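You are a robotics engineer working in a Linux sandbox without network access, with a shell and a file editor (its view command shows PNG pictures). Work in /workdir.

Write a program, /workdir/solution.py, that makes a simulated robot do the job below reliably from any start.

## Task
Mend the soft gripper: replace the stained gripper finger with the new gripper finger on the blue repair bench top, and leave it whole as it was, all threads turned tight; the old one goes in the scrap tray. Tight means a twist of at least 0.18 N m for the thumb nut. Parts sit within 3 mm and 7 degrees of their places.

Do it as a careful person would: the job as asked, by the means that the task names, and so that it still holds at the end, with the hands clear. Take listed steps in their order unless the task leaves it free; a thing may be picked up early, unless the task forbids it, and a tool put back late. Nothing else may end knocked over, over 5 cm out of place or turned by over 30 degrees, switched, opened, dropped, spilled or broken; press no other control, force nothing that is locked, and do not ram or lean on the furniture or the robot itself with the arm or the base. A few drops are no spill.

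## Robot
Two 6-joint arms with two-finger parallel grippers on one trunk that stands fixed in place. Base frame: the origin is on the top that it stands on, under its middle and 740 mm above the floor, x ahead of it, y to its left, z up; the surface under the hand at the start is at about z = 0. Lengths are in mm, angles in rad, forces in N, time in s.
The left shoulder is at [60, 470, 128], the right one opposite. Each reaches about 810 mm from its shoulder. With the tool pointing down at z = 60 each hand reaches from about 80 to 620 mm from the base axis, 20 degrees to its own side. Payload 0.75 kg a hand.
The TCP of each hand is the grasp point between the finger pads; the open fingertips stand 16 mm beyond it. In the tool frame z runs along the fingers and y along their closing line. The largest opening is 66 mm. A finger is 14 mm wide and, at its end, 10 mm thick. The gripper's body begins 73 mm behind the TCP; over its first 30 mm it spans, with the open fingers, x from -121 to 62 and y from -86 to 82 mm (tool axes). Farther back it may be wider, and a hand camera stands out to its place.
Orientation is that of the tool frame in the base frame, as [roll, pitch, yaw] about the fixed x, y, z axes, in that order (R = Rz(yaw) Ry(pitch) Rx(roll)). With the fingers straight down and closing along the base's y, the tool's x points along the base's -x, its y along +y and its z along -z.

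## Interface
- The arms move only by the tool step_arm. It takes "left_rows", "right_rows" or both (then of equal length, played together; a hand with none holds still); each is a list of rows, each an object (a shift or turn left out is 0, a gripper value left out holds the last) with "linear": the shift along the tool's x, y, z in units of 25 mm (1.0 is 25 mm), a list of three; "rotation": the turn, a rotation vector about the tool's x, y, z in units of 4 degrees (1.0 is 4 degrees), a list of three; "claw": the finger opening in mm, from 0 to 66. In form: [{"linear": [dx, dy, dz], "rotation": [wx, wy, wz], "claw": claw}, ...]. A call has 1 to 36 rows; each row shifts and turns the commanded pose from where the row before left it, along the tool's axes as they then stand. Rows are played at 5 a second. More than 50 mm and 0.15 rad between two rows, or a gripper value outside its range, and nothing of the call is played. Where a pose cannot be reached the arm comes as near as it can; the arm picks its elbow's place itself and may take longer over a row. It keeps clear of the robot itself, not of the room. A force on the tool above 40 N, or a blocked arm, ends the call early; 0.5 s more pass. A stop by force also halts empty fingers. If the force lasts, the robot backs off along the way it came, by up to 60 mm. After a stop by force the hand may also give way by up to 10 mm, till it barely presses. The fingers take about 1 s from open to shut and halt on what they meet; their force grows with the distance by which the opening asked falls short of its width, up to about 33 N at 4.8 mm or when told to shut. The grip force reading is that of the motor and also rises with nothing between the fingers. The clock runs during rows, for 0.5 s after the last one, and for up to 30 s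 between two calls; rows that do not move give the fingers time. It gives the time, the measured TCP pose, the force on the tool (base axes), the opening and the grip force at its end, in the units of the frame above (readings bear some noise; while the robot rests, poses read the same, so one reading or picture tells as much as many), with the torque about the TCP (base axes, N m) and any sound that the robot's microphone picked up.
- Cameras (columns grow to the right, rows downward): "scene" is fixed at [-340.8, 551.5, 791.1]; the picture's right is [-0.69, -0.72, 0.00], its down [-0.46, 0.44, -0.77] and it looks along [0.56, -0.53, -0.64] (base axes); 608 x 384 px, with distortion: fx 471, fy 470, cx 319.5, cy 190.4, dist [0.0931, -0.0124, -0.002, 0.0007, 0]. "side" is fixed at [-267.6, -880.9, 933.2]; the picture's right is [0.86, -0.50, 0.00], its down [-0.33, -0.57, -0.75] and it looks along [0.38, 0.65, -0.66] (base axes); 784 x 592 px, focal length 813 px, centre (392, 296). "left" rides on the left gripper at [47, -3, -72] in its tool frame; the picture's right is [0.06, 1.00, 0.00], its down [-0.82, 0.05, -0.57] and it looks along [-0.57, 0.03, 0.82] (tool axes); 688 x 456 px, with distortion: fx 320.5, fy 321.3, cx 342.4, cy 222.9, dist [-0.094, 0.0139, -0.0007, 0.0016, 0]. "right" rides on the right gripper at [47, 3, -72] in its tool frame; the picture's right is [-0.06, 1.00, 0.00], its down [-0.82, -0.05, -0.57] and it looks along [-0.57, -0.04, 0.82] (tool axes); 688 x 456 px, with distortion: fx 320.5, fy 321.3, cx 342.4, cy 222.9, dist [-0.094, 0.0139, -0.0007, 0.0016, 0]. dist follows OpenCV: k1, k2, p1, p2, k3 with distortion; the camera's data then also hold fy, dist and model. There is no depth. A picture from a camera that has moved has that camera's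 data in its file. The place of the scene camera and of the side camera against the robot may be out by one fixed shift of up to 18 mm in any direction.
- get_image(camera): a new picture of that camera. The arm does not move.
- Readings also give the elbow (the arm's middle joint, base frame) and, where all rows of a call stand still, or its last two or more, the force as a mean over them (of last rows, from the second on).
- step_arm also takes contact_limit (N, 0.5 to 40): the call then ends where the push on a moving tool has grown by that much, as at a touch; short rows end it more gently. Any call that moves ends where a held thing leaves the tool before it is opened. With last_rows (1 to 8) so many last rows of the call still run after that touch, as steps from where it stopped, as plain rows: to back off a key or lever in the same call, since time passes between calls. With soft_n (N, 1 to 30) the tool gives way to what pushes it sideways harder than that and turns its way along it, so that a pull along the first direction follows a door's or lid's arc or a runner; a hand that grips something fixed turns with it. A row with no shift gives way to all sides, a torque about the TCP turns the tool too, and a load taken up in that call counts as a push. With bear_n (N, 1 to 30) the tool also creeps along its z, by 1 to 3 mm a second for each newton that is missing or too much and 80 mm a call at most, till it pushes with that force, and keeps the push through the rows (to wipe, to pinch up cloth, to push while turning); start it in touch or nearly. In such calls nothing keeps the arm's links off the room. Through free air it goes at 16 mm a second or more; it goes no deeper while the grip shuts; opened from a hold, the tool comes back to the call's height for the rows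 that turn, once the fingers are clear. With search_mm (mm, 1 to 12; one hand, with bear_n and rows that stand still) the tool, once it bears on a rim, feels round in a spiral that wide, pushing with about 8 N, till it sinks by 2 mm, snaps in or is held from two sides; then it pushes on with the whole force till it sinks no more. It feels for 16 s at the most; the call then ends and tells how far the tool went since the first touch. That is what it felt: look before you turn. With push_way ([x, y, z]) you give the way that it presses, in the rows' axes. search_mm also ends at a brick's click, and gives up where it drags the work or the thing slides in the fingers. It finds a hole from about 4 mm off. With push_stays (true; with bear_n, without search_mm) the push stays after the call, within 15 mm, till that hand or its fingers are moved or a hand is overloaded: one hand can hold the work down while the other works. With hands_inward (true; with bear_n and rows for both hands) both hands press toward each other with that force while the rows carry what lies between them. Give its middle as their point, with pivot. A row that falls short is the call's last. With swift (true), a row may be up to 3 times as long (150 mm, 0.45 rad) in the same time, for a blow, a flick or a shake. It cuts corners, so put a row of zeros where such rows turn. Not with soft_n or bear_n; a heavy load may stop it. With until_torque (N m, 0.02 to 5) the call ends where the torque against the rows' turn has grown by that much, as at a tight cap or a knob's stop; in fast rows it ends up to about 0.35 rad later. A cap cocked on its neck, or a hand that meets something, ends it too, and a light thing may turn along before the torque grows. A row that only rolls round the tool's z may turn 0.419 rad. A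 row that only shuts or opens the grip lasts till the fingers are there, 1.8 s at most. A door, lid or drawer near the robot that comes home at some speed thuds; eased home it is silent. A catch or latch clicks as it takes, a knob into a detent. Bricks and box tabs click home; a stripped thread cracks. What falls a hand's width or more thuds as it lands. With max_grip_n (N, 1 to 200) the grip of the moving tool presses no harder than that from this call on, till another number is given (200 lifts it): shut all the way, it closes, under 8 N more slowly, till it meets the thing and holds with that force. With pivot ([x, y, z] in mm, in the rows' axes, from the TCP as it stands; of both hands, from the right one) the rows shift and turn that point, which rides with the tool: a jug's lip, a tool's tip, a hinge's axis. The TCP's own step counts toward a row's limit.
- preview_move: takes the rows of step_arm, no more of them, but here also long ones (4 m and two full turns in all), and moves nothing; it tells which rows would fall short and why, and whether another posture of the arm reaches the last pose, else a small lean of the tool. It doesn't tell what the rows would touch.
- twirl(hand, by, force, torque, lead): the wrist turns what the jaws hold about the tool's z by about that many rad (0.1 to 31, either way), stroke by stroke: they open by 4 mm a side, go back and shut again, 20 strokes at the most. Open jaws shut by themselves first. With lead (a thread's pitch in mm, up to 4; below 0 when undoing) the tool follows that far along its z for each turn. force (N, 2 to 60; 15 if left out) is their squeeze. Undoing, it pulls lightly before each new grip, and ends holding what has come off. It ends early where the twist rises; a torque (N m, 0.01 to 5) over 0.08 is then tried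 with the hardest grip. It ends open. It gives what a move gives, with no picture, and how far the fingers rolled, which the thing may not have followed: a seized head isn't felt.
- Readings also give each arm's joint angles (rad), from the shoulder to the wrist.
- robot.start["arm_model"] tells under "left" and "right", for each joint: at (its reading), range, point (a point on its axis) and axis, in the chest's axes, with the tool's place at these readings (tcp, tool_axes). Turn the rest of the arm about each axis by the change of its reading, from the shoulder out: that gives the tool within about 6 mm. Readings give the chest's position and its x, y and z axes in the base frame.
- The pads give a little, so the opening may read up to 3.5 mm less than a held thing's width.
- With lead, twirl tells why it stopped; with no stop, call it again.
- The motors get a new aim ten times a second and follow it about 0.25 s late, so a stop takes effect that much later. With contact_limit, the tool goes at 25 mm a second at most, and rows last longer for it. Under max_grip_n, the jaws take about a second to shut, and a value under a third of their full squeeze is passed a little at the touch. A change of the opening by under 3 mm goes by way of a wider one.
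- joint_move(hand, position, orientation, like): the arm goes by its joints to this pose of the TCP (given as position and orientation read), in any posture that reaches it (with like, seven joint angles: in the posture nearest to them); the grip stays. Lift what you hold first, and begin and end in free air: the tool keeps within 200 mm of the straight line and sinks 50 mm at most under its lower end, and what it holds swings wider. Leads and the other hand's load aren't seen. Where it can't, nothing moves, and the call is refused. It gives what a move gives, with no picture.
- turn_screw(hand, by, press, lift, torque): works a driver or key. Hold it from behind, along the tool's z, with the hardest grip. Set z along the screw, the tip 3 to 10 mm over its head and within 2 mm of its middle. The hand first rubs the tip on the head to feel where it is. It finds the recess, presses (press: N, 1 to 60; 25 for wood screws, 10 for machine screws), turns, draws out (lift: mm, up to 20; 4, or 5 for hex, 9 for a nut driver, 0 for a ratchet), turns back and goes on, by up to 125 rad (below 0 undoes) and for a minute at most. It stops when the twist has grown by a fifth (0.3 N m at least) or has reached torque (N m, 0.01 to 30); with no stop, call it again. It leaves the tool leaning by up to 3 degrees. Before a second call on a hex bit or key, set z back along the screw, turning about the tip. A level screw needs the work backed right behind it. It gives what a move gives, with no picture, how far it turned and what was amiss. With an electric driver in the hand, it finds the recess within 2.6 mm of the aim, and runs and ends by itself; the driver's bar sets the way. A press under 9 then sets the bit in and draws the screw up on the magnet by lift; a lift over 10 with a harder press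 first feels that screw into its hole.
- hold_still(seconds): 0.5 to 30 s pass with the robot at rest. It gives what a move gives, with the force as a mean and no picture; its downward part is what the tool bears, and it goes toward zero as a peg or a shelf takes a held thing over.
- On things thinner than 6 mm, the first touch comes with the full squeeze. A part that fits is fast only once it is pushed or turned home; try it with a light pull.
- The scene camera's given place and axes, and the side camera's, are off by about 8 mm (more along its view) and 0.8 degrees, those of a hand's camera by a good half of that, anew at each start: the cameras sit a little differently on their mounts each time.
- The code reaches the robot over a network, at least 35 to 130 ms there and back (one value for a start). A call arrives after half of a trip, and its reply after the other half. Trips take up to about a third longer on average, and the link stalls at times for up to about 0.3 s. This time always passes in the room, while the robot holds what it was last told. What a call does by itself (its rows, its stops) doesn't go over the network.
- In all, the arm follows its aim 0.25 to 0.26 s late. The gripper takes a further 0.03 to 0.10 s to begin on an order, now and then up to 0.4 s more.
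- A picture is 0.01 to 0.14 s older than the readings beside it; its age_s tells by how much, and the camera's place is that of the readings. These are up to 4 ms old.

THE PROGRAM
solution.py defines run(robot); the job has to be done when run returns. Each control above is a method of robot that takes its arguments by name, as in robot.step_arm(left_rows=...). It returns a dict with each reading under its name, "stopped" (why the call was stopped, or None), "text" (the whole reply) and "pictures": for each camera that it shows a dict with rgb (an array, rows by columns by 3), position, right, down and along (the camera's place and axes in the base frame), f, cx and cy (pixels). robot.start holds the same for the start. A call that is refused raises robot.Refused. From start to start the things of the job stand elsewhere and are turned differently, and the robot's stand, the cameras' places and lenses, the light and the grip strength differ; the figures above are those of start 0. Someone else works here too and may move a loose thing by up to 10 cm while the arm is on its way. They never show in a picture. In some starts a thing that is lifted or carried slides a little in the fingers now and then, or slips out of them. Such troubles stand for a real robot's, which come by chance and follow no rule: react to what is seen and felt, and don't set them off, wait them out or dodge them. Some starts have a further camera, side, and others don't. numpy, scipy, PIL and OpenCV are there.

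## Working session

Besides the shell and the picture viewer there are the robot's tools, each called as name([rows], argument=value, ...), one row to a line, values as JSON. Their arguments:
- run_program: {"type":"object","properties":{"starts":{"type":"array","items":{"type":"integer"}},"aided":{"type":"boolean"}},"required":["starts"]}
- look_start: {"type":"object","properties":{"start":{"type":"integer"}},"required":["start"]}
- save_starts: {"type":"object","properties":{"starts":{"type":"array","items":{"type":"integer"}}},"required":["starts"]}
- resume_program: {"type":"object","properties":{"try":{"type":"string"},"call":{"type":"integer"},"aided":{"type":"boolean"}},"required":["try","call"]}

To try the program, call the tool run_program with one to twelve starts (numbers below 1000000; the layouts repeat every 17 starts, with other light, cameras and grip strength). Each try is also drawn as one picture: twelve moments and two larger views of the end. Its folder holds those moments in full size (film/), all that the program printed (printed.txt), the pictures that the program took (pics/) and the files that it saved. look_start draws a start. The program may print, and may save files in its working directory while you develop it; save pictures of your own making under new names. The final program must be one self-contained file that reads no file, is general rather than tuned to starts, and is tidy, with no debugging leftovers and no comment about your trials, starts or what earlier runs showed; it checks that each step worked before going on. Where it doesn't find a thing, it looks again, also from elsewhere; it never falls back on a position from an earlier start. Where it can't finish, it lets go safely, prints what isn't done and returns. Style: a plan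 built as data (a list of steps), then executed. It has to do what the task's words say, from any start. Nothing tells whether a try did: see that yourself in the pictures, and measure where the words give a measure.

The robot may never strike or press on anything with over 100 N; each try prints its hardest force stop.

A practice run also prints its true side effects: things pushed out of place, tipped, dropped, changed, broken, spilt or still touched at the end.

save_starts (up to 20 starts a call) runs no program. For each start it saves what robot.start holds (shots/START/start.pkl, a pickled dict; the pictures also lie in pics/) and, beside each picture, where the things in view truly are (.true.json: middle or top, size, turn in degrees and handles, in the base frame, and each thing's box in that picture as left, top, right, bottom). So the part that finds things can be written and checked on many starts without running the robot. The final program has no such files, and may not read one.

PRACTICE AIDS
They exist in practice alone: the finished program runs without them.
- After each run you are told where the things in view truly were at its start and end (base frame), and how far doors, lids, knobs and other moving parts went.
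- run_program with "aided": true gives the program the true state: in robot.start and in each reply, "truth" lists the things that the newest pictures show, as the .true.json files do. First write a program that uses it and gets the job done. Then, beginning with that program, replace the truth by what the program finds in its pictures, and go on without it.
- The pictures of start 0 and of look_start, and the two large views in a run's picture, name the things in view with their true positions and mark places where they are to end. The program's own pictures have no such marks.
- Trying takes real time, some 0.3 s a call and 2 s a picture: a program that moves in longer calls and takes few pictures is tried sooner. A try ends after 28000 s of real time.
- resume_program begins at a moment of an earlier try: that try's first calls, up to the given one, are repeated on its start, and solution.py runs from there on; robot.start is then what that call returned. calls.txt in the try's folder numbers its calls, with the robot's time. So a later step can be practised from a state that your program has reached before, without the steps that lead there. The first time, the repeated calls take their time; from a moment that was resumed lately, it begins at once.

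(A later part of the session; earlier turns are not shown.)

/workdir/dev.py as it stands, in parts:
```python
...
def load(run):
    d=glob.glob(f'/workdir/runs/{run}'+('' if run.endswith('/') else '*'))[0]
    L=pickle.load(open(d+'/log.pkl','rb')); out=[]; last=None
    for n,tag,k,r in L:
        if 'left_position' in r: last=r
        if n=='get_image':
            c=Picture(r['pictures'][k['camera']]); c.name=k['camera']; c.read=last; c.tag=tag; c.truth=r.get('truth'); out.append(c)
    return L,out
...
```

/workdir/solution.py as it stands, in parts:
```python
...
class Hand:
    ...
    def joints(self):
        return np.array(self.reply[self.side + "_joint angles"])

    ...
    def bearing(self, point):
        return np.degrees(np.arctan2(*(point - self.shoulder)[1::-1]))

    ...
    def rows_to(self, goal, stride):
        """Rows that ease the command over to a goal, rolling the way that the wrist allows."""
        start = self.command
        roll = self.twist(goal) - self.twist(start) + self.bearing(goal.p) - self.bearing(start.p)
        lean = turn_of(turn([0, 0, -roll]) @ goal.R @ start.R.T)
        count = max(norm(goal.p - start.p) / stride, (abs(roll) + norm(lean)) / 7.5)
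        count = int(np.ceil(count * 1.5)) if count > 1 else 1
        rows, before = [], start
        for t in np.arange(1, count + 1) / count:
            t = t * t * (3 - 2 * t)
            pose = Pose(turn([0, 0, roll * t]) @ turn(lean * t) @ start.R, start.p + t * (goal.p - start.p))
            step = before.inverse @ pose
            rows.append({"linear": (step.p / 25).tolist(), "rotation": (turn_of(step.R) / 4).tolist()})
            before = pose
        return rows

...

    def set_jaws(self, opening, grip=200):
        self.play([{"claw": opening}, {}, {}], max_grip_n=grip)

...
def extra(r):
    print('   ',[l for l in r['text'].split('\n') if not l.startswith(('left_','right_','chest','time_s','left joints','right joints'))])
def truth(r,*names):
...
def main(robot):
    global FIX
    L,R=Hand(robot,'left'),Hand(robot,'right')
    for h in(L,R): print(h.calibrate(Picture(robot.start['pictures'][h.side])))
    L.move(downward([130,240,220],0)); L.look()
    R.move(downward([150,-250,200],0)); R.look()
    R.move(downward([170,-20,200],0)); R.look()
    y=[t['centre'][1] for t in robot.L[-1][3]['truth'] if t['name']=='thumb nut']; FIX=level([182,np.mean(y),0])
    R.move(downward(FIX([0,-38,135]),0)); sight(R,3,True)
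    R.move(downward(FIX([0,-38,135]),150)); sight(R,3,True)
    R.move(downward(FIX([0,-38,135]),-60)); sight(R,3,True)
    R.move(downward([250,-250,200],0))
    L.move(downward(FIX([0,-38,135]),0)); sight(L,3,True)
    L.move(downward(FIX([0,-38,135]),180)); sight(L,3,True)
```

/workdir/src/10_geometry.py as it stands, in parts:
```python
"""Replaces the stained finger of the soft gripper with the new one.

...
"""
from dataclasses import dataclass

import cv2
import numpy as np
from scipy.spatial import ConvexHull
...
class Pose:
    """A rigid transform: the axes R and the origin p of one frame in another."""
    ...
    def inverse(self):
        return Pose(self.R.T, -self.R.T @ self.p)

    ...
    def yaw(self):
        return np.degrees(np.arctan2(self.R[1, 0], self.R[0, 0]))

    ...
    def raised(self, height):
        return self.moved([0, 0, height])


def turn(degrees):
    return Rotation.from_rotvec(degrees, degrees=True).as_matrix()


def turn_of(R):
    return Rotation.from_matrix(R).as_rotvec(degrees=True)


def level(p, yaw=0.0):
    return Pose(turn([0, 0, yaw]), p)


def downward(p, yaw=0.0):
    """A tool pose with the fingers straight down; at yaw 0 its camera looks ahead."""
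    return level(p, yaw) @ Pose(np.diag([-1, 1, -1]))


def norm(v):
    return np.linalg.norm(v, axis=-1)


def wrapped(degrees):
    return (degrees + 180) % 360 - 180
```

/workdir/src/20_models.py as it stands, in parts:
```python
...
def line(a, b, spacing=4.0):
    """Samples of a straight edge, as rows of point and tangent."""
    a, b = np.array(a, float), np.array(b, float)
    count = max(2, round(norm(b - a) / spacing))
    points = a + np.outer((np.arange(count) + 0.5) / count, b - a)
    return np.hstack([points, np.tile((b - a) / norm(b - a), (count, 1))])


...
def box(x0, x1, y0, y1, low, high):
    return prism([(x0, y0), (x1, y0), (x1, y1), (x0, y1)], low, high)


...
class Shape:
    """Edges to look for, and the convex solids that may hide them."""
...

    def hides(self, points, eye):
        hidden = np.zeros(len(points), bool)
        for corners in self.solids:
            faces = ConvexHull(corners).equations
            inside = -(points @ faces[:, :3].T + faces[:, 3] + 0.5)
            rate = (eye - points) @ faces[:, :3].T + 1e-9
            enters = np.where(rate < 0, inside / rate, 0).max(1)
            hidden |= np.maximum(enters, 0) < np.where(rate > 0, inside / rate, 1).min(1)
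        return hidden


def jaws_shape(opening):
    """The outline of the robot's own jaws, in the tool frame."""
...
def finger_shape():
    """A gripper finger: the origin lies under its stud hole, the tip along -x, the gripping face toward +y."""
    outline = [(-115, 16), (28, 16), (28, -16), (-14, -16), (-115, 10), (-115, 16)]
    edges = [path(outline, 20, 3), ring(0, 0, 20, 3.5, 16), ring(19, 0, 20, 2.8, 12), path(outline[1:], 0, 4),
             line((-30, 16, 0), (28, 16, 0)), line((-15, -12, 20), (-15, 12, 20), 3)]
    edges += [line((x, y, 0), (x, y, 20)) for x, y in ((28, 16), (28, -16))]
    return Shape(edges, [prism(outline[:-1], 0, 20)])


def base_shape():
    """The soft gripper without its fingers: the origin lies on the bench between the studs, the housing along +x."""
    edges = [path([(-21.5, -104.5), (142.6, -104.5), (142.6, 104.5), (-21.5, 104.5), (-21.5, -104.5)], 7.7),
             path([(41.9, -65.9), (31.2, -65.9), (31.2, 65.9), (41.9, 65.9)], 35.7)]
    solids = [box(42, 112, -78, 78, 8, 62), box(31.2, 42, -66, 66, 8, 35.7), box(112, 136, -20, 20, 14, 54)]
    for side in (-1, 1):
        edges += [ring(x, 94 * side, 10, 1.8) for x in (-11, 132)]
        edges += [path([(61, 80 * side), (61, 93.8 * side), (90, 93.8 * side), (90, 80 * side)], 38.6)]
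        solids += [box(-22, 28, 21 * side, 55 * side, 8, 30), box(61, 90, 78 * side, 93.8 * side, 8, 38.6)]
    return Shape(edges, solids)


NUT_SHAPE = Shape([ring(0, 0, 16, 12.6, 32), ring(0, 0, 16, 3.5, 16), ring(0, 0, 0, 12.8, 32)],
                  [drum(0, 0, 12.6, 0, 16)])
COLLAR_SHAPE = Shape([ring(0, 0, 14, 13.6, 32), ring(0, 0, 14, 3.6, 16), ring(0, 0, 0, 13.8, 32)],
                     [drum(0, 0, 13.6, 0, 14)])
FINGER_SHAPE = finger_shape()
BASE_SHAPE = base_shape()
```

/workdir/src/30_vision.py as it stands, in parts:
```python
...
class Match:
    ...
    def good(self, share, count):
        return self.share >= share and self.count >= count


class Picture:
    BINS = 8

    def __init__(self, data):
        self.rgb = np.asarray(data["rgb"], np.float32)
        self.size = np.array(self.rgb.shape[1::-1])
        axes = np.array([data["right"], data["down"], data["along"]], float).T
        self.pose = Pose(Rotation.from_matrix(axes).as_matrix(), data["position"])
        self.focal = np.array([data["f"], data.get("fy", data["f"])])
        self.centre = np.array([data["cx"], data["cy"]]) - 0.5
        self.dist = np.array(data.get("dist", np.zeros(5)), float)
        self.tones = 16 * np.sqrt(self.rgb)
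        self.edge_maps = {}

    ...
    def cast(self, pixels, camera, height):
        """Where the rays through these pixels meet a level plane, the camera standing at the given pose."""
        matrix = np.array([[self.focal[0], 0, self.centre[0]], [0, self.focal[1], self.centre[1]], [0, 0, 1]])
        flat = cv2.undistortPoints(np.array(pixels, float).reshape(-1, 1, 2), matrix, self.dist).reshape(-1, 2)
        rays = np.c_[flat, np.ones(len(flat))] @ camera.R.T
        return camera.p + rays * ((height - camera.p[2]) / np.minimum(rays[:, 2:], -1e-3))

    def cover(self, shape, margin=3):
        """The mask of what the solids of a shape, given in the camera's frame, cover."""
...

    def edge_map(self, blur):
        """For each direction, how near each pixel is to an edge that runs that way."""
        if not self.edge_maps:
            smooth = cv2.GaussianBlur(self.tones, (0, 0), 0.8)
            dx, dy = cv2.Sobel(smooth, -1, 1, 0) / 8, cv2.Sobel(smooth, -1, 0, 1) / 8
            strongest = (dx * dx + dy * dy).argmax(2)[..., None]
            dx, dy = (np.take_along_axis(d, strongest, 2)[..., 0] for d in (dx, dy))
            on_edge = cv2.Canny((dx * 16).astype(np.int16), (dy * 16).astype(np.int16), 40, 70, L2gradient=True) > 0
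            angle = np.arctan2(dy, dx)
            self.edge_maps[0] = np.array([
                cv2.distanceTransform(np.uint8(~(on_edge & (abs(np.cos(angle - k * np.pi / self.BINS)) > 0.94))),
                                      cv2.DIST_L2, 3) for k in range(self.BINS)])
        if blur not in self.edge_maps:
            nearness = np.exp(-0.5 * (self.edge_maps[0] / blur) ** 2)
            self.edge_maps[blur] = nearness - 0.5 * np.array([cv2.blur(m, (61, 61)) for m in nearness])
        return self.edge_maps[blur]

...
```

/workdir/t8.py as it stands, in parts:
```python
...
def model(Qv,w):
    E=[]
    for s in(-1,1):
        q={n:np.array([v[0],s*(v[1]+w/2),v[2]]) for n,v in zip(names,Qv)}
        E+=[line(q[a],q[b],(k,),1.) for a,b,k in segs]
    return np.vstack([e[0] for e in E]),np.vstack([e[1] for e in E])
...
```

View /workdir/v/a.png

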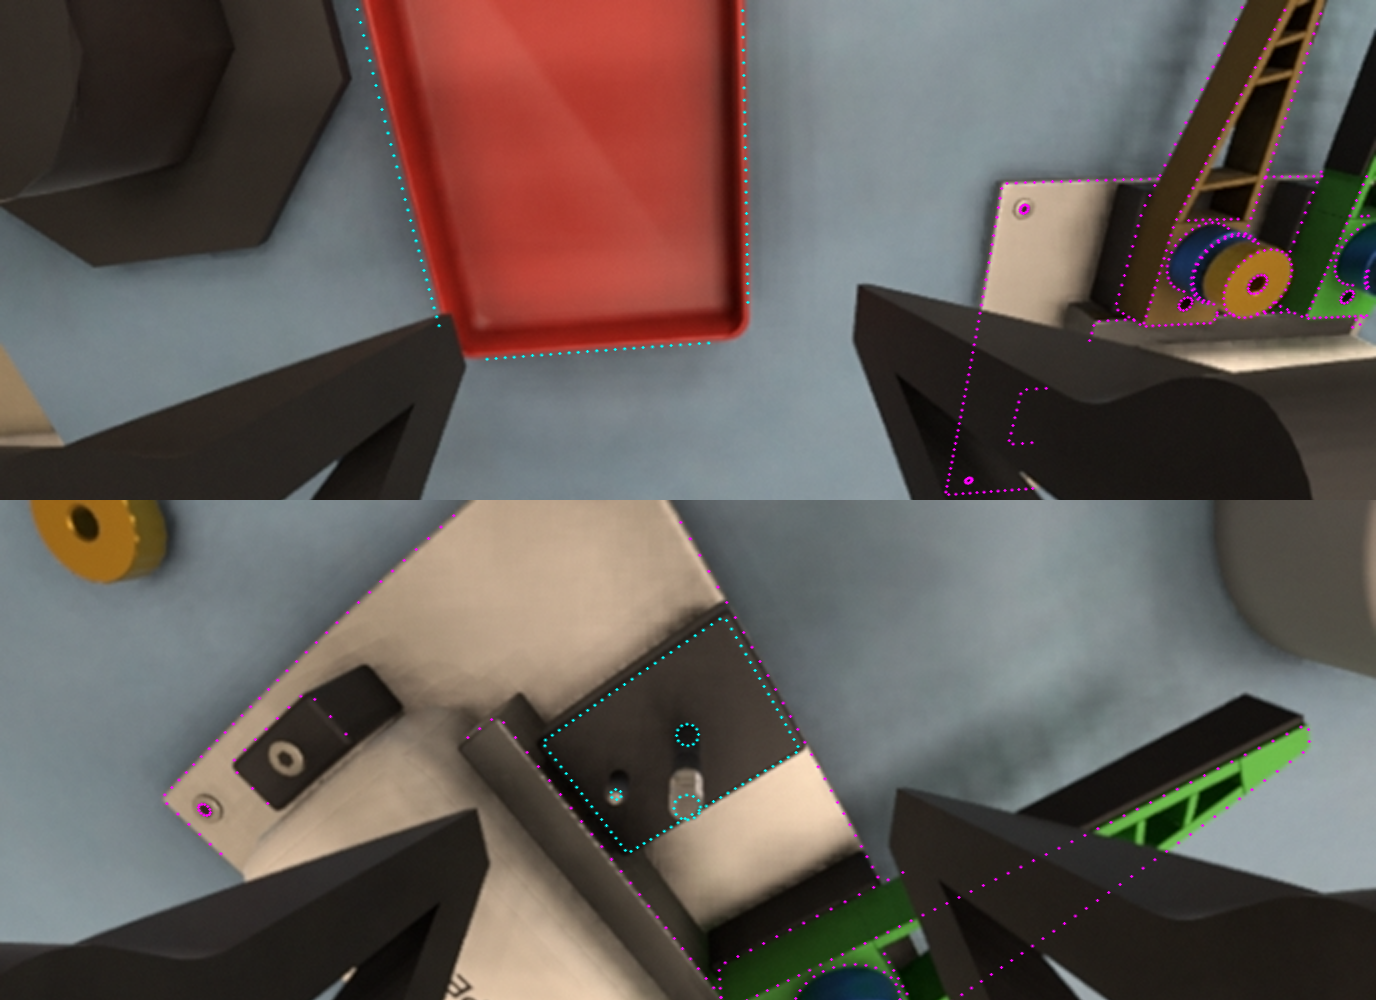

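```bash
cd /workdir && python3 - <<'EOF'
import re
p='src/20_models.py'; s=open(p).read()
s=s.replace('''    def hides(self, points, eye):''','''    def clearance(self, points):
        """Roughly, how near these points come to the solids."""
        faces = [ConvexHull(corners).equations for corners in self.solids]
        return min((np.atleast_2d(points) @ f[:, :3].T + f[:, 3]).max(1).min() for f in faces)

    def hides(self, points, eye):''')
s=s.replace('''    solids = [box(42, 112, -78, 78, 8, 62), box(31.2, 42, -66, 66, 8, 35.7), box(112, 136, -20, 20, 14, 54)]
''','''    solids = [box(-21.5, 142.6, -104.5, 104.5, 0, 7.7), box(42, 112, -78, 78, 8, 62), box(31.2, 42, -66, 66, 8, 35.7),
              box(112, 136, -20, 20, 14, 54)]
''')
s=s.replace('''FINGER_SHAPE = finger_shape()''','''TRAY_SHAPE = Shape([line((-80, 64 * side, 29), (80, 64 * side, 29)) for side in (-1, 1)]
                   + [line((94 * side, -50, 29), (94 * side, 50, 29)) for side in (-1, 1)],
                   [box(-94, 94, -64, 64, 0, 29)])
FINGER_SHAPE = finger_shape()''')
s+='''MIRROR = Pose(np.diag([1, -1, 1]))
STUD_OFFSET, STUD_TOP, PITCH = 38.0, 72.0, 1.0
'''
open(p,'w').write(s)

p='src/30_vision.py'; s=open(p).read()
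s=s.replace('''    BINS = 8
''','''    BINS = 8
    COLOURS = dict(green=(-9, -0.25, -9, -0.35), brass=(0.05, 0.65, -9, -0.8), brown=(0.12, 0.5, -1.0, -0.4),
                   red=(0.7, 9, -9, 9), blue=(-9, -0.15, 0.28, 9),
                   white=(-0.02, 0.25, -0.35, -0.06))  # bounds of log(red / green) and of log(blue / green)
''')
s=s.replace('''    def edge_map(self, blur):''','''    def coloured(self, colour):
        red, green, blue = np.log(cv2.GaussianBlur(self.rgb, (0, 0), 1.2) + 6).transpose(2, 0, 1)
        a, b, c, d = self.COLOURS[colour]
        return (a < red - green) & (red - green < b) & (c < blue - green) & (blue - green < d)

    def patches(self, colour, mask):
        """The patches of a colour outside the mask: the outline of each, and whether white lies around it."""
        found = cv2.morphologyEx(np.uint8(self.coloured(colour) & ~mask), cv2.MORPH_OPEN, np.ones((2, 2)))
        found = cv2.morphologyEx(found, cv2.MORPH_CLOSE, np.ones((5, 5)))
        white = self.coloured("white") & (self.rgb[..., 1] > 60)
        for outline in cv2.findContours(found, cv2.RETR_EXTERNAL, cv2.CHAIN_APPROX_NONE)[0]:
            if cv2.contourArea(outline) > 60:
                rim = cv2.drawContours(np.zeros_like(found), [outline], 0, 1, 25) > found
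                yield outline[:, 0], white[rim].mean() > 0.35

    def edge_map(self, blur):''')
open(p,'w').write(s)
EOF
cat > src/40_hand.py <<'EOF'


# ------------------------------------------------------------------------------------------------ hands

class Trouble(Exception):
    """A step did not work out."""


class Hand:
    """One arm with its jaws and its camera. Poses are true ones: the readings, less the error seen in pictures."""
    OPEN = 66.0
    TWIST = 160.0  # how far the wrist is rolled either way, in degrees
    SAFE_HEIGHT = 130.0  # from here on, the hand and its load pass over everything on the bench
    PLAY = np.array([1.5, 9.0, 5.0, 1.5, 2.5, 1.5]) / 1000  # a low guess at half of each joint's dead band, in rad

    def __init__(self, robot, side):
        self.robot, self.side = robot, side
        self.model = robot.start["arm_model"][side]
        self.chest = Pose(np.array(robot.start["chest axes"]).T, robot.start["chest position"])
        self.shoulder = self.chest(self.model["point"][0])
        self.reply = robot.start
        self.command = self.reading
        self.rest_lag = np.zeros(6)
        self.error = Pose()
        self.nominal_mount = self.reading.inverse @ Picture(robot.start["pictures"][side]).pose
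        self.mount = self.nominal_mount
        self.load = None

    def read(self, name):
        return np.array(self.reply[f"{self.side}_{name}"])

    @property
    def reading(self):
        return Pose(Rotation.from_euler("xyz", self.read("orientation")).as_matrix(), self.read("position"))

    @property
    def pose(self):
        return Pose(self.error.R @ self.reading.R, self.reading.p + self.error.p)

    @property
    def camera(self):
        return self.pose @ self.mount

    @property
    def opening(self):
        return float(self.read("width"))

    def correct(self, true_pose):
        self.error = Pose(true_pose.R @ self.reading.R.T, true_pose.p - self.reading.p)

    def as_read(self, pose):
        return Pose(self.error.R.T @ pose.R, pose.p - self.error.p)

    def jacobian(self):
        link, axes, points = self.chest, [], []
        for angle, at, point, axis in zip(self.read("joint angles"), *(self.model[k] for k in ("at", "point", "axis"))):
            if any(axis):
                axes.append(link.R @ axis)
                points.append(link(point))
                R = turn(np.array(axis) * np.degrees(angle - at))
                link = link @ Pose(R, point - R @ point)
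        return np.vstack([np.cross(axes, self.reading.p - np.array(points)).T, np.transpose(axes)])

    def joint_steps(self, pose):
        """The small joint turns that lead from the reading to this pose."""
        gap = np.r_[pose.p - self.reading.p, np.radians(turn_of(pose.R @ self.reading.R.T))]
        return np.linalg.solve(self.jacobian(), gap)

    def led(self, pose, lag):
        """The command that lies ahead of a pose by this lag in the joints."""
        gap = self.jacobian() @ lag
        return Pose(turn(np.degrees(gap[3:])) @ pose.R, pose.p + gap[:3])

    def bearing(self, point):
        return np.degrees(np.arctan2(*(point - self.shoulder)[1::-1]))

    def twist(self, pose):
        """How far the wrist is rolled at this pose."""
        return wrapped(pose.yaw - 180 - self.bearing(pose.p))

    def twisted(self, point, twist):
        """The downward pose at a point with the wrist rolled so far."""
        return downward(point, self.bearing(np.array(point)) + twist)

    def rows_to(self, goal, stride):
        """Rows that ease the command over to a goal, rolling the way that the wrist allows."""
        start = self.command
        roll = self.twist(goal) - self.twist(start) + self.bearing(goal.p) - self.bearing(start.p)
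        lean = turn_of(turn([0, 0, -roll]) @ goal.R @ start.R.T)
        count = max(norm(goal.p - start.p) / stride, (abs(roll) + norm(lean)) / 7.5)
        count = int(np.ceil(count * 1.5)) if count > 1 else 1
        rows, before = [], start
        for t in np.arange(1, count + 1) / count:
            t = t * t * (3 - 2 * t)
            pose = Pose(turn([0, 0, roll * t]) @ turn(lean * t) @ start.R, start.p + t * (goal.p - start.p))
            step = before.inverse @ pose
            rows.append({"linear": (step.p / 25).tolist(), "rotation": (turn_of(step.R) / 4).tolist()})
            before = pose
        return rows

    def play(self, rows, **options):
        """Plays rows; tells whether they ran to their end."""
        for first in range(0, len(rows), 36):
            self.reply = self.robot.step_arm(**{self.side + "_rows": rows[first:first + 36]}, **options)
            if self.reply["stopped"]:
                self.forget_command()
                return False
        return True

    def forget_command(self):
        self.command, self.rest_lag = self.reading, np.zeros(6)

    def shift(self, goal, stride=40.0, **options):
        """One move that allows for the joints' friction, and learns from how they followed."""
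        before, goal = self.reading, self.as_read(goal)
        steps = self.joint_steps(goal)
        command = self.led(goal, self.rest_lag + self.PLAY * np.clip(steps / 0.002, -1, 1))
        rows = self.rows_to(command, stride) + [{}]
        self.command = command
        if not self.play(rows, **options):
            return False
        moved, lag = -self.joint_steps(before), self.joint_steps(command)
        self.rest_lag = np.where(abs(moved) > 0.003, lag - np.sign(moved) * self.PLAY,
                                 np.clip(self.rest_lag, lag - self.PLAY, lag + self.PLAY))
        stuck = (abs(steps) > 0.002) & (abs(moved) < np.minimum(0.003, 0.3 * abs(steps)))
        self.rest_lag += stuck * np.sign(steps) * self.PLAY / 2
        return True

    def is_at(self, goal, sideways, upward):
        gap = goal.p - self.pose.p
        return norm(gap[:2]) <= sideways and abs(gap[2]) <= upward and norm(turn_of(goal.R @ self.pose.R.T)) <= 2

    def go(self, goal, sideways=15.0, upward=15.0, stride=40.0):
        """Moves through free air, and corrects what the soft joints leave over."""
        for _ in range(4):
            if self.is_at(goal, sideways, upward):
                return
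            if not self.shift(goal, stride if not self.is_at(goal, 10, 40) else min(stride, 8)):
                raise Trouble(f"the {self.side} arm was stopped: {self.reply['stopped']}")
        if not self.is_at(goal, sideways + 10, upward + 10):
            raise Trouble(f"the {self.side} arm does not reach {np.round(goal.p)}")

    def rise(self, height=SAFE_HEIGHT):
        if self.pose.p[2] < height - 15:
            self.go(self.pose.raised(height - self.pose.p[2]), stride=15)

    def travel(self, goal):
        """Goes up, across and down again."""
        if not self.is_at(goal, 15, np.inf):
            self.rise()
            self.go(goal.raised(max(0, self.SAFE_HEIGHT - goal.p[2])))
        self.go(goal, stride=25)

    def lower(self, goal):
        """Goes straight down to the goal, or till it touches."""
        for _ in range(3):
            if not self.shift(goal, 6, contact_limit=15) or self.pose.p[2] < goal.p[2] + 1.5:
                return

    def bear(self, force, rows, **options):
        """Plays rows while pushing straight down with that force, or pulling up if it is below zero."""
        way = self.reading.R.T @ [0, 0, -np.sign(force)]
        ran = self.play(rows, bear_n=abs(force), push_way=way.tolist(), **options)
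        self.forget_command()
        return ran

    def roll(self, degrees, lead=0.0, stride=22.0, **options):
        """Rolls the wrist, clockwise seen from above, following a thread of that lead."""
        count, sink = int(abs(degrees) // stride) + 1, lead * degrees / 360
        self.command = self.command @ Pose(turn([0, 0, degrees]), [0, 0, sink])
        row = {"rotation": [0, 0, degrees / count / 4], "linear": [0, 0, sink / count / 25]}
        return self.play([row] * count + [{}], **options)

    def set_jaws(self, opening, grip=200):
        self.play([{"claw": min(opening, self.OPEN)}, {}], max_grip_n=grip)

    def grips(self, width):
        return width - 4.5 < self.opening < width + 2.5 and self.read("grip_force") > 4

    def look(self):
        return Picture(self.robot.get_image(camera=self.side)["pictures"][self.side])

    def jaws_mask(self, picture, margin=3):
        return picture.cover(jaws_shape(self.opening).at(self.mount.inverse), margin)

    def own_mask(self, picture):
        """What the jaws and their load hide."""
        load = self.load.shape.at(self.mount.inverse @ self.load.hold) if self.load else Shape()
        return self.jaws_mask(picture) | picture.cover(load, 6)

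    def calibrate(self, picture):
        """Finds how the camera sits on the hand, from the open jaws in its picture."""
        guess = self.nominal_mount.inverse
        match = picture.fit(Shape([jaws_shape(self.OPEN).edges]), guess, Pose(guess.R), [0.35] * 3 + [4] * 3)
        if match.good(0.65, 100):
            self.mount = match.pose.inverse
        return match.good(0.65, 100)
EOF
cat > src/50_things.py <<'EOF'


# ------------------------------------------------------------------------------------------------ things

@dataclass(eq=False)
class Thing:
    name: str
    shape: Shape
    colour: str
    size: tuple  # length, width and height
    middle: tuple  # in its own frame, as is the grip
    grip: tuple = (0, 0, 0)  # where the TCP takes it
    seat: float = 0.0  # the height of its underside on the soft gripper
    place: Pose = None  # where it was last known to be
    hold: Pose = None  # how it sits in the tool frame while it is held

    @property
    def width(self):
        return self.size[1]

    @property
    def is_round(self):
        return self.size[0] == self.size[1]

    def guesses(self, outline):
        """The poses on the bench that this outline may stand for."""
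        flat = np.float32(outline[:, :2])
        hull = cv2.convexHull(flat)[:, 0]
        corners = cv2.boxPoints(cv2.minAreaRect(flat))
        sides = sorted([corners[1] - corners[0], corners[2] - corners[1]], key=norm)
        if not 0.75 < norm(sides[1]) / self.size[0] < 1.7:
            return []
        if self.size[0] < 2 * self.size[1]:
            return [level([*corners.mean(0), 0], 0 if self.is_round else heading(sides[1]))]
        moments = cv2.moments(hull)
        centre = np.array([moments["m10"], moments["m01"]]) / moments["m00"]
        way = centre - hull[norm(hull - centre).argmax()]
        yaw = heading(way) + np.sign(self.middle[1]) * 6
        return [level([*centre, 0], yaw) @ Pose(p=[28, -3 * np.sign(self.middle[1]), 0])]


def things_for(side):
    """The things of the job, for a stained finger on that side (+1 or -1) of the soft gripper."""
    shape = FINGER_SHAPE if side < 0 else FINGER_SHAPE.at(MIRROR)
    finger = dict(shape=shape, size=(143, 32, 20), middle=(-43.5, -side, 10), grip=(4, 0, 20), seat=30)
    return dict(nut=Thing("thumb nut", NUT_SHAPE, "brass", (26, 26, 16), (0, 0, 8), (0, 0, 20), 64),
                collar=Thing("collar", COLLAR_SHAPE, "blue", (28, 28, 14), (0, 0, 7), (0, 0, 19), 50),
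                old=Thing("stained finger", colour="brown", **finger),
                new=Thing("new finger", colour="green", **finger),
                tray=Thing("scrap tray", TRAY_SHAPE, "red", (190, 130, 30), (0, 0, 15)))
EOF
cat > src/60_job.py <<'EOF'


# ------------------------------------------------------------------------------------------------ the job

VIEW_HEIGHT = 220.0
REST = dict(left=(190, 310, VIEW_HEIGHT), right=(250, -290, VIEW_HEIGHT))
SURVEY = dict(left=[(110, 230), (260, 220), (30, 280), (200, 60), (220, 380), (200, -80)],
              right=[(130, -250), (280, -200), (200, -40), (30, -230), (340, -60), (280, -360), (200, 110)])
TIGHT = 0.18


class Job:
    def __init__(self, robot):
        self.robot = robot
        self.hands = {side: Hand(robot, side) for side in ("left", "right")}
        self.base = None  # the pose of the soft gripper
        self.side = -1  # of the stained finger
        self.things = things_for(self.side)
        self.stack = ["old", "collar", "nut"]  # what is on the stud

    # ---- knowing where things are

    @property
    def stud(self):
        return self.base @ Pose(p=[0, self.side * STUD_OFFSET, 0])

    def is_on_stud(self, thing):
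        return any(self.things[key] is thing for key in self.stack)

    def key_of(self, thing):
        return next(key for key in self.things if self.things[key] is thing)

    def fitted_parts(self):
        """The parts on the soft gripper, each with its pose in the soft gripper's frame."""
        seats = {key: Pose(p=[0, self.side * STUD_OFFSET, thing.seat]) for key, thing in self.things.items()}
        return ([(self.things[key], seats[key]) for key in self.stack]
                + [(self.things[key], MIRROR @ seats[key]) for key in ("new", "collar", "nut")])

    def gripper_shape(self):
        return sum((thing.shape.at(seat) for thing, seat in self.fitted_parts()), BASE_SHAPE)

    def obstacles(self, but):
        loose = [t for t in self.things.values() if t is not but and t.place and not t.hold and not self.is_on_stud(t)]
        return sum((t.shape.at(t.place) for t in loose), self.gripper_shape().at(self.base))

    def sight(self, hand):
        """Takes a picture, and corrects the hand's pose by the soft gripper in it."""
        picture = hand.look()
        for spread in ([0.7] * 3 + [2.5] * 3, [3, 3, 4, 9, 9, 9]):
            match = picture.fit(self.gripper_shape(), hand.camera.inverse @ self.base,
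                                hand.camera.inverse @ level(hand.pose.p), spread, hand.own_mask(picture))
            if match.good(0.6, 70):
                hand.correct(self.base @ match.pose.inverse @ hand.mount.inverse)
                return picture
        raise Trouble("the soft gripper is not seen")

    def locate(self, hand, picture, thing, guess, spread):
        """The pose of a thing near a guess, or None if the picture does not show it there."""
        spread = np.array(spread, float) * [1, 1, not thing.is_round, 1, 1, 1]
        mask = hand.jaws_mask(picture, 1) if thing is hand.load else hand.own_mask(picture)
        eye = hand.camera.inverse
        match = picture.fit(thing.shape, eye @ guess, eye @ Pose(guess.R, guess(thing.middle)), spread, mask)
        covered = picture.cover(thing.shape.at(match.pose), 0) & ~mask
        if match.good(0.45, 30) and covered.any() and picture.coloured(thing.colour)[covered].mean() > 0.25:
            return hand.camera @ match.pose
        return None

    def view(self, hand, spot):
        """Goes to where the camera has a free view of a spot on the bench."""
        nearest = 70 if abs(spot[1]) < 150 else -40
        hand.travel(downward([np.clip(spot[0] - 60, nearest, 290), spot[1], VIEW_HEIGHT]))
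        return hand.look()

    def outlines(self, hand, picture, thing):
        """The outlines, in the base frame, of what has the thing's colour and is neither fitted nor printed."""
        twins = sum((t.shape.at(seat) for t, seat in self.fitted_parts() if t.colour == thing.colour), Shape())
        mask = hand.own_mask(picture) | picture.cover(twins.at(hand.camera.inverse @ self.base), 10)
        for pixels, on_white in picture.patches(thing.colour, mask):
            outline = picture.cast(pixels, hand.camera, 0.75 * thing.size[2])
            middle = outline.mean(0)
            on_gripper = BASE_SHAPE.at(self.base).clearance(middle) < 30
            if (on_gripper or not on_white) and norm(middle - hand.shoulder) < 680 and middle[0] > -80:
                yield outline

    def find(self, hand, thing):
        """Looks for a loose thing: where it was, where its colour shows, then all over the hand's side."""
        spots = ([thing.place(thing.middle)[:2]] if thing.place else []) + SURVEY[hand.side]
        followed = []
        while spots:
            picture = self.view(hand, spots.pop(0))
            for outline in sorted(self.outlines(hand, picture, thing), key=len, reverse=True)[:4]:
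                for guess in thing.guesses(outline):
                    place = self.locate(hand, picture, thing, guess, [1, 1, 4, 7, 7, 3])
                    if place:
                        thing.place = place
                        return
                middle = outline.mean(0)[:2]
                if len(followed) < 8 and all(norm(middle - spot) > 25 for spot in followed):
                    followed.append(middle)
                    spots.insert(0, middle)
        raise Trouble(f"the {thing.name} is not found")

    def recognise_gripper(self, hand, picture):
        """Fits the soft gripper to each pair of brass nuts; the stained finger tells its side."""
        mask = hand.own_mask(picture)
        nuts = [picture.cast(pixels, hand.camera, 76).mean(0) for pixels, _ in picture.patches("brass", mask)]
        eye = hand.camera.inverse
        for a, b in permutations(nuts, 2):
            if abs(norm(a - b) - 2 * STUD_OFFSET) < 15:
                guess = level([*(a + b)[:2] / 2, 0], heading(a - b) - 90)
                match = picture.fit(self.gripper_shape(), eye @ guess, eye @ guess.raised(76), [3, 3, 3, 4, 4, 8], mask)
                if match.good(0.62, 200):
                    green = [picture.coloured("green")[picture.cover(FINGER_SHAPE.at(
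                        match.pose @ Pose(p=[0, side * STUD_OFFSET, 30])), 0)].sum() for side in (-1, 1)]
                    self.side = -1 if green[0] < green[1] else 1
                    self.things = things_for(self.side)
                    return match.pose
        return None

    # ---- handling

    def tool_for(self, thing, pose):
        return pose @ thing.hold.inverse

    def check_hold(self, hand, picture=None):
        """Makes sure that the load is still held and, from a picture, how."""
        thing = hand.load
        if not hand.grips(thing.width):
            raise Trouble(f"the {thing.name} has slipped out")
        if picture:
            for spread in ([0.5, 1.5, 1, 2, 0.5, 2], [2, 8, 2, 5, 1, 5]):
                place = self.locate(hand, picture, thing, hand.pose @ thing.hold, spread)
                if place:
                    thing.hold = hand.pose.inverse @ place
                    return
            raise Trouble(f"the {thing.name} is not seen in the hand")

    def choose_grasp(self, hand, thing):
        """The tool's pose in the thing's frame, turned so that the wrist allows it and the jaws have room."""
        obstacles = self.obstacles(thing)

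        def cost(yaw):
            tool = thing.place @ downward(thing.grip, yaw)
            jaws = tool([(x, side * (thing.width / 2 + 16), 14) for x in (-7, 7) for side in (-1, 1)])
            cramped = max(0, 5 - obstacles.clearance(jaws))
            return 1000 * (abs(hand.twist(tool)) > hand.TWIST) + 30 * cramped + abs(yaw) / 10

        if thing.is_round:
            thing.place = level(thing.place.p)
            thing.place = level(thing.place.p, min(range(-180, 180, 15), key=cost))
            return downward(thing.grip)
        return downward(thing.grip, min((0, 180), key=cost))

    def take(self, hand, thing):
        """Picks a thing up from wherever it is, unless the hand has it already."""
        if hand.load is thing:
            return
        on_stud = self.is_on_stud(thing)
        if on_stud:
            thing.place, grasp = self.stud.raised(thing.seat), downward(thing.grip)
        else:
            self.find(hand, thing)
            grasp = self.choose_grasp(hand, thing)
        hand.set_jaws(thing.width + 20)
        hand.travel((thing.place @ grasp).raised(55))
        picture = self.sight(hand) if on_stud else hand.look()
        place = self.locate(hand, picture, thing, thing.place, [1, 1, 3, 5, 5, 3])
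        if not place:
            raise Trouble(f"the {thing.name} is no longer where it was")
        if not on_stud:
            thing.place = level(place.p, place.yaw) if thing.is_round else place
        tool = thing.place @ grasp
        hand.go(tool.raised(32), 3, 8, 8)
        hand.go(tool.raised(17), 1.5, 4, 8)
        hand.lower(tool)
        if not hand.is_at(tool, 4, 4):
            raise Trouble(f"the jaws do not get round the {thing.name}")
        hand.set_jaws(0)
        if not hand.grips(thing.width):
            raise Trouble(f"the jaws missed the {thing.name}")
        self.lift(hand, thing, grasp.inverse)

    def lift(self, hand, thing, hold):
        hand.load, thing.hold = thing, hold
        if self.is_on_stud(thing):
            self.stack.pop()
        hand.rise(115)
        self.check_hold(hand, hand.look())

    def let_go(self, hand):
        thing = hand.load
        hand.set_jaws(thing.width + 14)
        thing.place, thing.hold, hand.load = hand.pose @ thing.hold, None, None

    def put_down(self, hand, pose):
        """Sets the load down at this pose, lets go of it and rises."""
        tool = self.tool_for(hand.load, pose)
        hand.travel(tool.raised(35))
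        self.check_hold(hand)
        hand.go(tool.raised(15), 4, 5, 8)
        hand.lower(tool.raised(-1.5))
        if hand.pose.p[2] > tool.p[2] + 6:
            raise Trouble(f"something is in the way of the {hand.load.name}")
        self.let_go(hand)
        hand.rise()

    def free_place(self, hand, thing):
        """A clear place on the bench beside the soft gripper, on the hand's side."""
        obstacles, sign = self.obstacles(thing), np.sign(hand.shoulder[1])
        spots = [self.base.p + [x, sign * y, 0] for y in (165, 215) for x in (90, 155, 25, -40)]
        room = [min(obstacles.clearance(spot + [0, 0, 5]), thing.size[0] / 2 + 35) for spot in spots]
        return level(spots[np.argmax(room)]) @ Pose(p=np.multiply(thing.middle, [-1, -1, 0]))

    def lower_onto_stud(self, hand, yaw):
        """Lines the load up over the stud and lets it down till the stud has entered its hole."""
        thing = hand.load

        def over(height):
            return self.tool_for(thing, level(self.stud.p, yaw).raised(STUD_TOP + height))

        if norm((hand.pose.p - self.stud.p)[:2]) > 200:
            way = (hand.pose.p - self.stud.p)[:2]
            hand.travel(hand.twisted([*self.stud.p[:2] + 120 * way / norm(way), hand.SAFE_HEIGHT], hand.twist(hand.pose)))
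        hand.travel(over(40))
        for height in (26, 14):
            self.check_hold(hand, self.sight(hand))
            hand.go(over(height), 1.5, 6, 8)
        self.check_hold(hand, self.sight(hand))
        hand.go(over(5), 0.7, 4, 8)
        hand.bear(6, [{}] * 3, search_mm=3)
        self.check_hold(hand)
        reached = self.stud.inverse(hand.pose(thing.hold.p))
        if norm(reached[:2]) > 2.5 or reached[2] > STUD_TOP - 1.2:
            raise Trouble(f"the {thing.name} did not go onto the stud")

    def see_on_stud(self, hand, thing):
        """Looks at the stud from above; gives the thing's pose in the stud's frame, or None."""
        picture = self.sight(hand)
        place = self.locate(hand, picture, thing, level(self.stud.p, self.base.yaw).raised(thing.seat + 2),
                            [0.7, 0.7, 3, 1, 1, 4])
        return self.stud.inverse @ place if place else None

    def regrip_nut(self, hand, height, twist, grip=200):
        """Opens the jaws, rolls the wrist back, and grips the nut, whose underside is at that height."""
        nut = self.things["nut"]
        tool = hand.twisted(self.stud.raised(height)(nut.grip), twist)
        hand.set_jaws(nut.width + 12)
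        hand.roll(hand.twist(hand.pose) - twist)
        hand.go(tool, 2, 2.5, 8)
        hand.set_jaws(0, grip)
        if not hand.grips(nut.width):
            raise Trouble("the jaws missed the thumb nut")

    def reach_for_nut(self, hand, twist):
        """Brings the open jaws down round the nut on the stud; gives the height of its underside."""
        nut = self.things["nut"]
        hand.set_jaws(nut.width + 20)
        hand.travel(hand.twisted(self.stud.p + [0, 0, hand.SAFE_HEIGHT], twist))
        seen = self.see_on_stud(hand, nut)
        if not seen:
            raise Trouble("the thumb nut is not seen on the stud")
        tool = hand.twisted(self.stud.raised(seen.p[2])(nut.grip), twist)
        hand.go(tool.raised(18), 1.5, 4, 8)
        hand.lower(tool)
        return seen.p[2]

    def comes_off(self, hand):
        """Pulls lightly at what the jaws hold; tells whether it rises."""
        height = hand.pose.p[2]
        hand.bear(-4, [{}] * 3)
        return hand.pose.p[2] > height + 4

    # ---- steps

    def calibrate(self, hand):
        if not hand.calibrate(Picture(self.robot.start["pictures"][hand.side])):
            hand.set_jaws(hand.OPEN)
            if not any(hand.calibrate(self.view(hand, spot)) for spot in SURVEY[hand.side][:2]):
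                raise Trouble("the jaws are not recognised in the picture")

    def withdraw(self, hand):
        hand.travel(downward(REST[hand.side]))

    def find_gripper(self, hand):
        for spot in ((220, -20), (220, 90), (220, -140), (320, 0), (140, -60)):
            found = self.recognise_gripper(hand, self.view(hand, spot))
            if found:
                break
        else:
            raise Trouble("the soft gripper is not found")
        seen = hand.camera @ found
        self.base = level([*seen.p[:2], 0], seen.yaw)
        hand.correct(self.base @ found.inverse @ hand.mount.inverse)
        first_read, first_true = hand.reading.p, hand.pose.p
        hand.travel(downward(self.base.p + [-30, np.sign(hand.shoulder[1]) * 170, VIEW_HEIGHT]))
        self.sight(hand)
        # The way that the hand went between the two pictures tells how the soft gripper is truly turned.
        in_base = self.base.inverse @ hand.pose
        askew = heading(hand.reading.p - first_read) - heading(hand.pose.p - first_true)
        self.base = level(self.base.p, self.base.yaw + askew)
        hand.correct(self.base @ in_base)

    def take_bearings(self, hand):
        hand.travel(downward(self.base.p + [0, 0, 180]))
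        self.sight(hand)

    def unscrew(self, hand, nut):
        height = self.reach_for_nut(hand, -hand.TWIST)
        for _ in range(14):
            self.regrip_nut(hand, height, -hand.TWIST)
            if not hand.roll(-2 * hand.TWIST, PITCH):
                raise Trouble("the thumb nut does not turn")
            height = min(height + 2 * hand.TWIST / 360 * PITCH, STUD_TOP - 2)
            if height > STUD_TOP - 4 and self.comes_off(hand):
                return self.lift(hand, nut, downward(nut.grip).inverse)
        raise Trouble("the thumb nut does not come off")

    def set_aside(self, hand, thing):
        self.take(hand, thing)
        self.put_down(hand, self.free_place(hand, thing))

    def scrap(self, hand, finger):
        tray = self.things["tray"]
        self.take(hand, finger)
        self.find(hand, tray)
        yaw = wrapped(2 * tray.place.yaw) / 2
        self.put_down(hand, level([*tray.place.p[:2], 4], yaw) @ Pose(p=np.multiply(finger.middle, [-1, -1, 0])))
        place = self.locate(hand, self.view(hand, tray.place.p), finger, finger.place, [2, 2, 5, 8, 8, 4])
        if not place or (abs(tray.place.inverse(place(finger.middle))) > [30, 45, 22]).any():
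            raise Trouble("the stained finger is not in the tray")

    def fit(self, hand, thing):
        self.take(hand, thing)
        self.lower_onto_stud(hand, self.base.yaw)
        seated = self.tool_for(thing, self.stud.raised(thing.seat))
        hand.lower(seated.raised(-2))
        if hand.pose.p[2] > seated.p[2] + 2:
            hand.bear(10, [{"rotation": [0, 0, w]} for w in (0, 0.5, 0.5, -0.5, -0.5, -0.5, -0.5, 0.5, 0.5, 0)])
        if hand.pose.p[2] > seated.p[2] + 3:
            raise Trouble(f"the {thing.name} does not go home")
        self.let_go(hand)
        self.stack.append(self.key_of(thing))
        hand.rise()
        seen = self.see_on_stud(hand, thing)
        if not seen or norm(seen.p - [0, 0, thing.seat]) > 2.5 or abs(seen.yaw) > 6:
            raise Trouble(f"the {thing.name} does not sit in its place")

    def start_thread(self, hand, nut):
        self.take(hand, nut)
        self.lower_onto_stud(hand, hand.bearing(self.stud.p) + hand.TWIST)
        hand.bear(4, [{"rotation": [0, 0, 2 * hand.TWIST / 16 / 4]}] * 16, until_torque=0.15)
        if self.comes_off(hand):
            raise Trouble("the thread did not take")
        self.let_go(hand)
        self.stack.append("nut")
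        hand.rise()

    def tighten(self, hand, nut):
        height = self.reach_for_nut(hand, hand.TWIST)
        for _ in range(14):
            self.regrip_nut(hand, height, hand.TWIST, 12)
            if not hand.roll(2 * hand.TWIST, PITCH, until_torque=0.1):
                break
            height = max(height - 2 * hand.TWIST / 360 * PITCH, nut.seat)
        self.regrip_nut(hand, nut.seat, hand.TWIST)
        if hand.roll(100, PITCH, 3, until_torque=1.4 * TIGHT):
            raise Trouble("the thumb nut does not get tight")
        hand.set_jaws(nut.width + 20)
        hand.rise()
        seen = self.see_on_stud(hand, nut)
        if not seen or abs(seen.p[2] - nut.seat) > 1.5:
            raise Trouble("the thumb nut is not down on the collar")

    # ---- mishaps

    def recover(self, hand):
        """After a failed try: notes a lost load, frees the jaws and rises."""
        thing = hand.load
        if thing and not hand.grips(thing.width):
            thing.place, thing.hold, hand.load = hand.pose @ thing.hold, None, None
        if not hand.load:
            hand.set_jaws(max(hand.opening + 12, 46))
        hand.rise()

    def give_up(self, hand):
        """Sets down what the hand holds, and gets out of the way."""
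        if hand.load:
            self.put_down(hand, self.free_place(hand, hand.load))
        self.withdraw(hand)
EOF
cat > src/70_plan.py <<'EOF'


# ------------------------------------------------------------------------------------------------ the plan

class Step(NamedTuple):
    what: str
    action: Callable
    hand: str
    thing: str = None
    tries: int = 3


PLAN = [
    Step("find how the left camera sits", Job.calibrate, "left"),
    Step("find how the right camera sits", Job.calibrate, "right"),
    Step("move the left hand out of the way", Job.withdraw, "left"),
    Step("find the soft gripper", Job.find_gripper, "right"),
    Step("find the scrap tray", Job.find, "right", "tray"),
    Step("unscrew the thumb nut", Job.unscrew, "right", "nut"),
    Step("set the thumb nut aside", Job.set_aside, "right", "nut", 6),
    Step("set the collar aside", Job.set_aside, "right", "collar", 6),
    Step("put the stained finger in the scrap tray", Job.scrap, "right", "old", 6),
    Step("move the right hand out of the way", Job.withdraw, "right"),
    Step("find where the left hand truly is", Job.take_bearings, "left"),
    Step("fit the new finger", Job.fit, "left", "new", 10),
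    Step("move the left hand clear", Job.withdraw, "left"),
    Step("put the collar back", Job.fit, "right", "collar", 10),
    Step("start the thumb nut on its thread", Job.start_thread, "right", "nut", 10),
    Step("turn the thumb nut tight", Job.tighten, "right", "nut"),
    Step("move the right hand clear", Job.withdraw, "right"),
]


def attempt(job, action, *arguments):
    """Runs an action; tells whether it worked, and prints why not."""
    try:
        action(job, *arguments)
        return True
    except (Trouble, job.robot.Refused) as trouble:
        print(f"  {trouble}")
        return False


def carry_out(job, step):
    print(step.what)
    hand = job.hands[step.hand]
    arguments = [hand, job.things[step.thing]] if step.thing else [hand]
    for _ in range(step.tries):
        if attempt(job, step.action, *arguments):
            return True
        attempt(job, Job.recover, hand)
    attempt(job, Job.give_up, hand)
    return False


def run(robot):
    job = Job(robot)
    for number, step in enumerate(PLAN):
        if not carry_out(job, step):
            print("Not done: " + "; ".join(left.what for left in PLAN[number:]))
            return
    print("Done: the new finger is fitted, its thumb nut is tight, and the stained finger lies in the scrap tray.")
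EOF
python3 - <<'EOF'
p='/workdir/src/10_geometry.py'; s=open(p).read()
s=s.replace("from dataclasses import dataclass\n","from dataclasses import dataclass\nfrom itertools import permutations\nfrom typing import Callable, NamedTuple\n")
s=s.replace("        return np.degrees(np.arctan2(self.R[1, 0], self.R[0, 0]))","        return heading(self.R[:, 0])")
s=s.replace('''def wrapped(degrees):''','''def heading(v):
    return np.degrees(np.arctan2(v[1], v[0]))


def wrapped(degrees):''')
open(p,'w').write(s)
p='/workdir/src/40_hand.py'; s=open(p).read()
s=s.replace("return np.degrees(np.arctan2(*(point - self.shoulder)[1::-1]))","return heading(point - self.shoulder)")
open(p,'w').write(s)
EOF
cat > trace.py <<'EOF'


# ======== development only
import pickle as _pk, sys as _sys, types as _ty, io as _io
np.set_printoptions(precision=1, suppress=True, linewidth=250)
_M=_ty.ModuleType('sol'); _sys.modules['sol']=_M
for _c in (Pose,Shape,Thing,Hand,Job): _c.__module__='sol'; setattr(_M,_c.__name__,_c)
class _Log:
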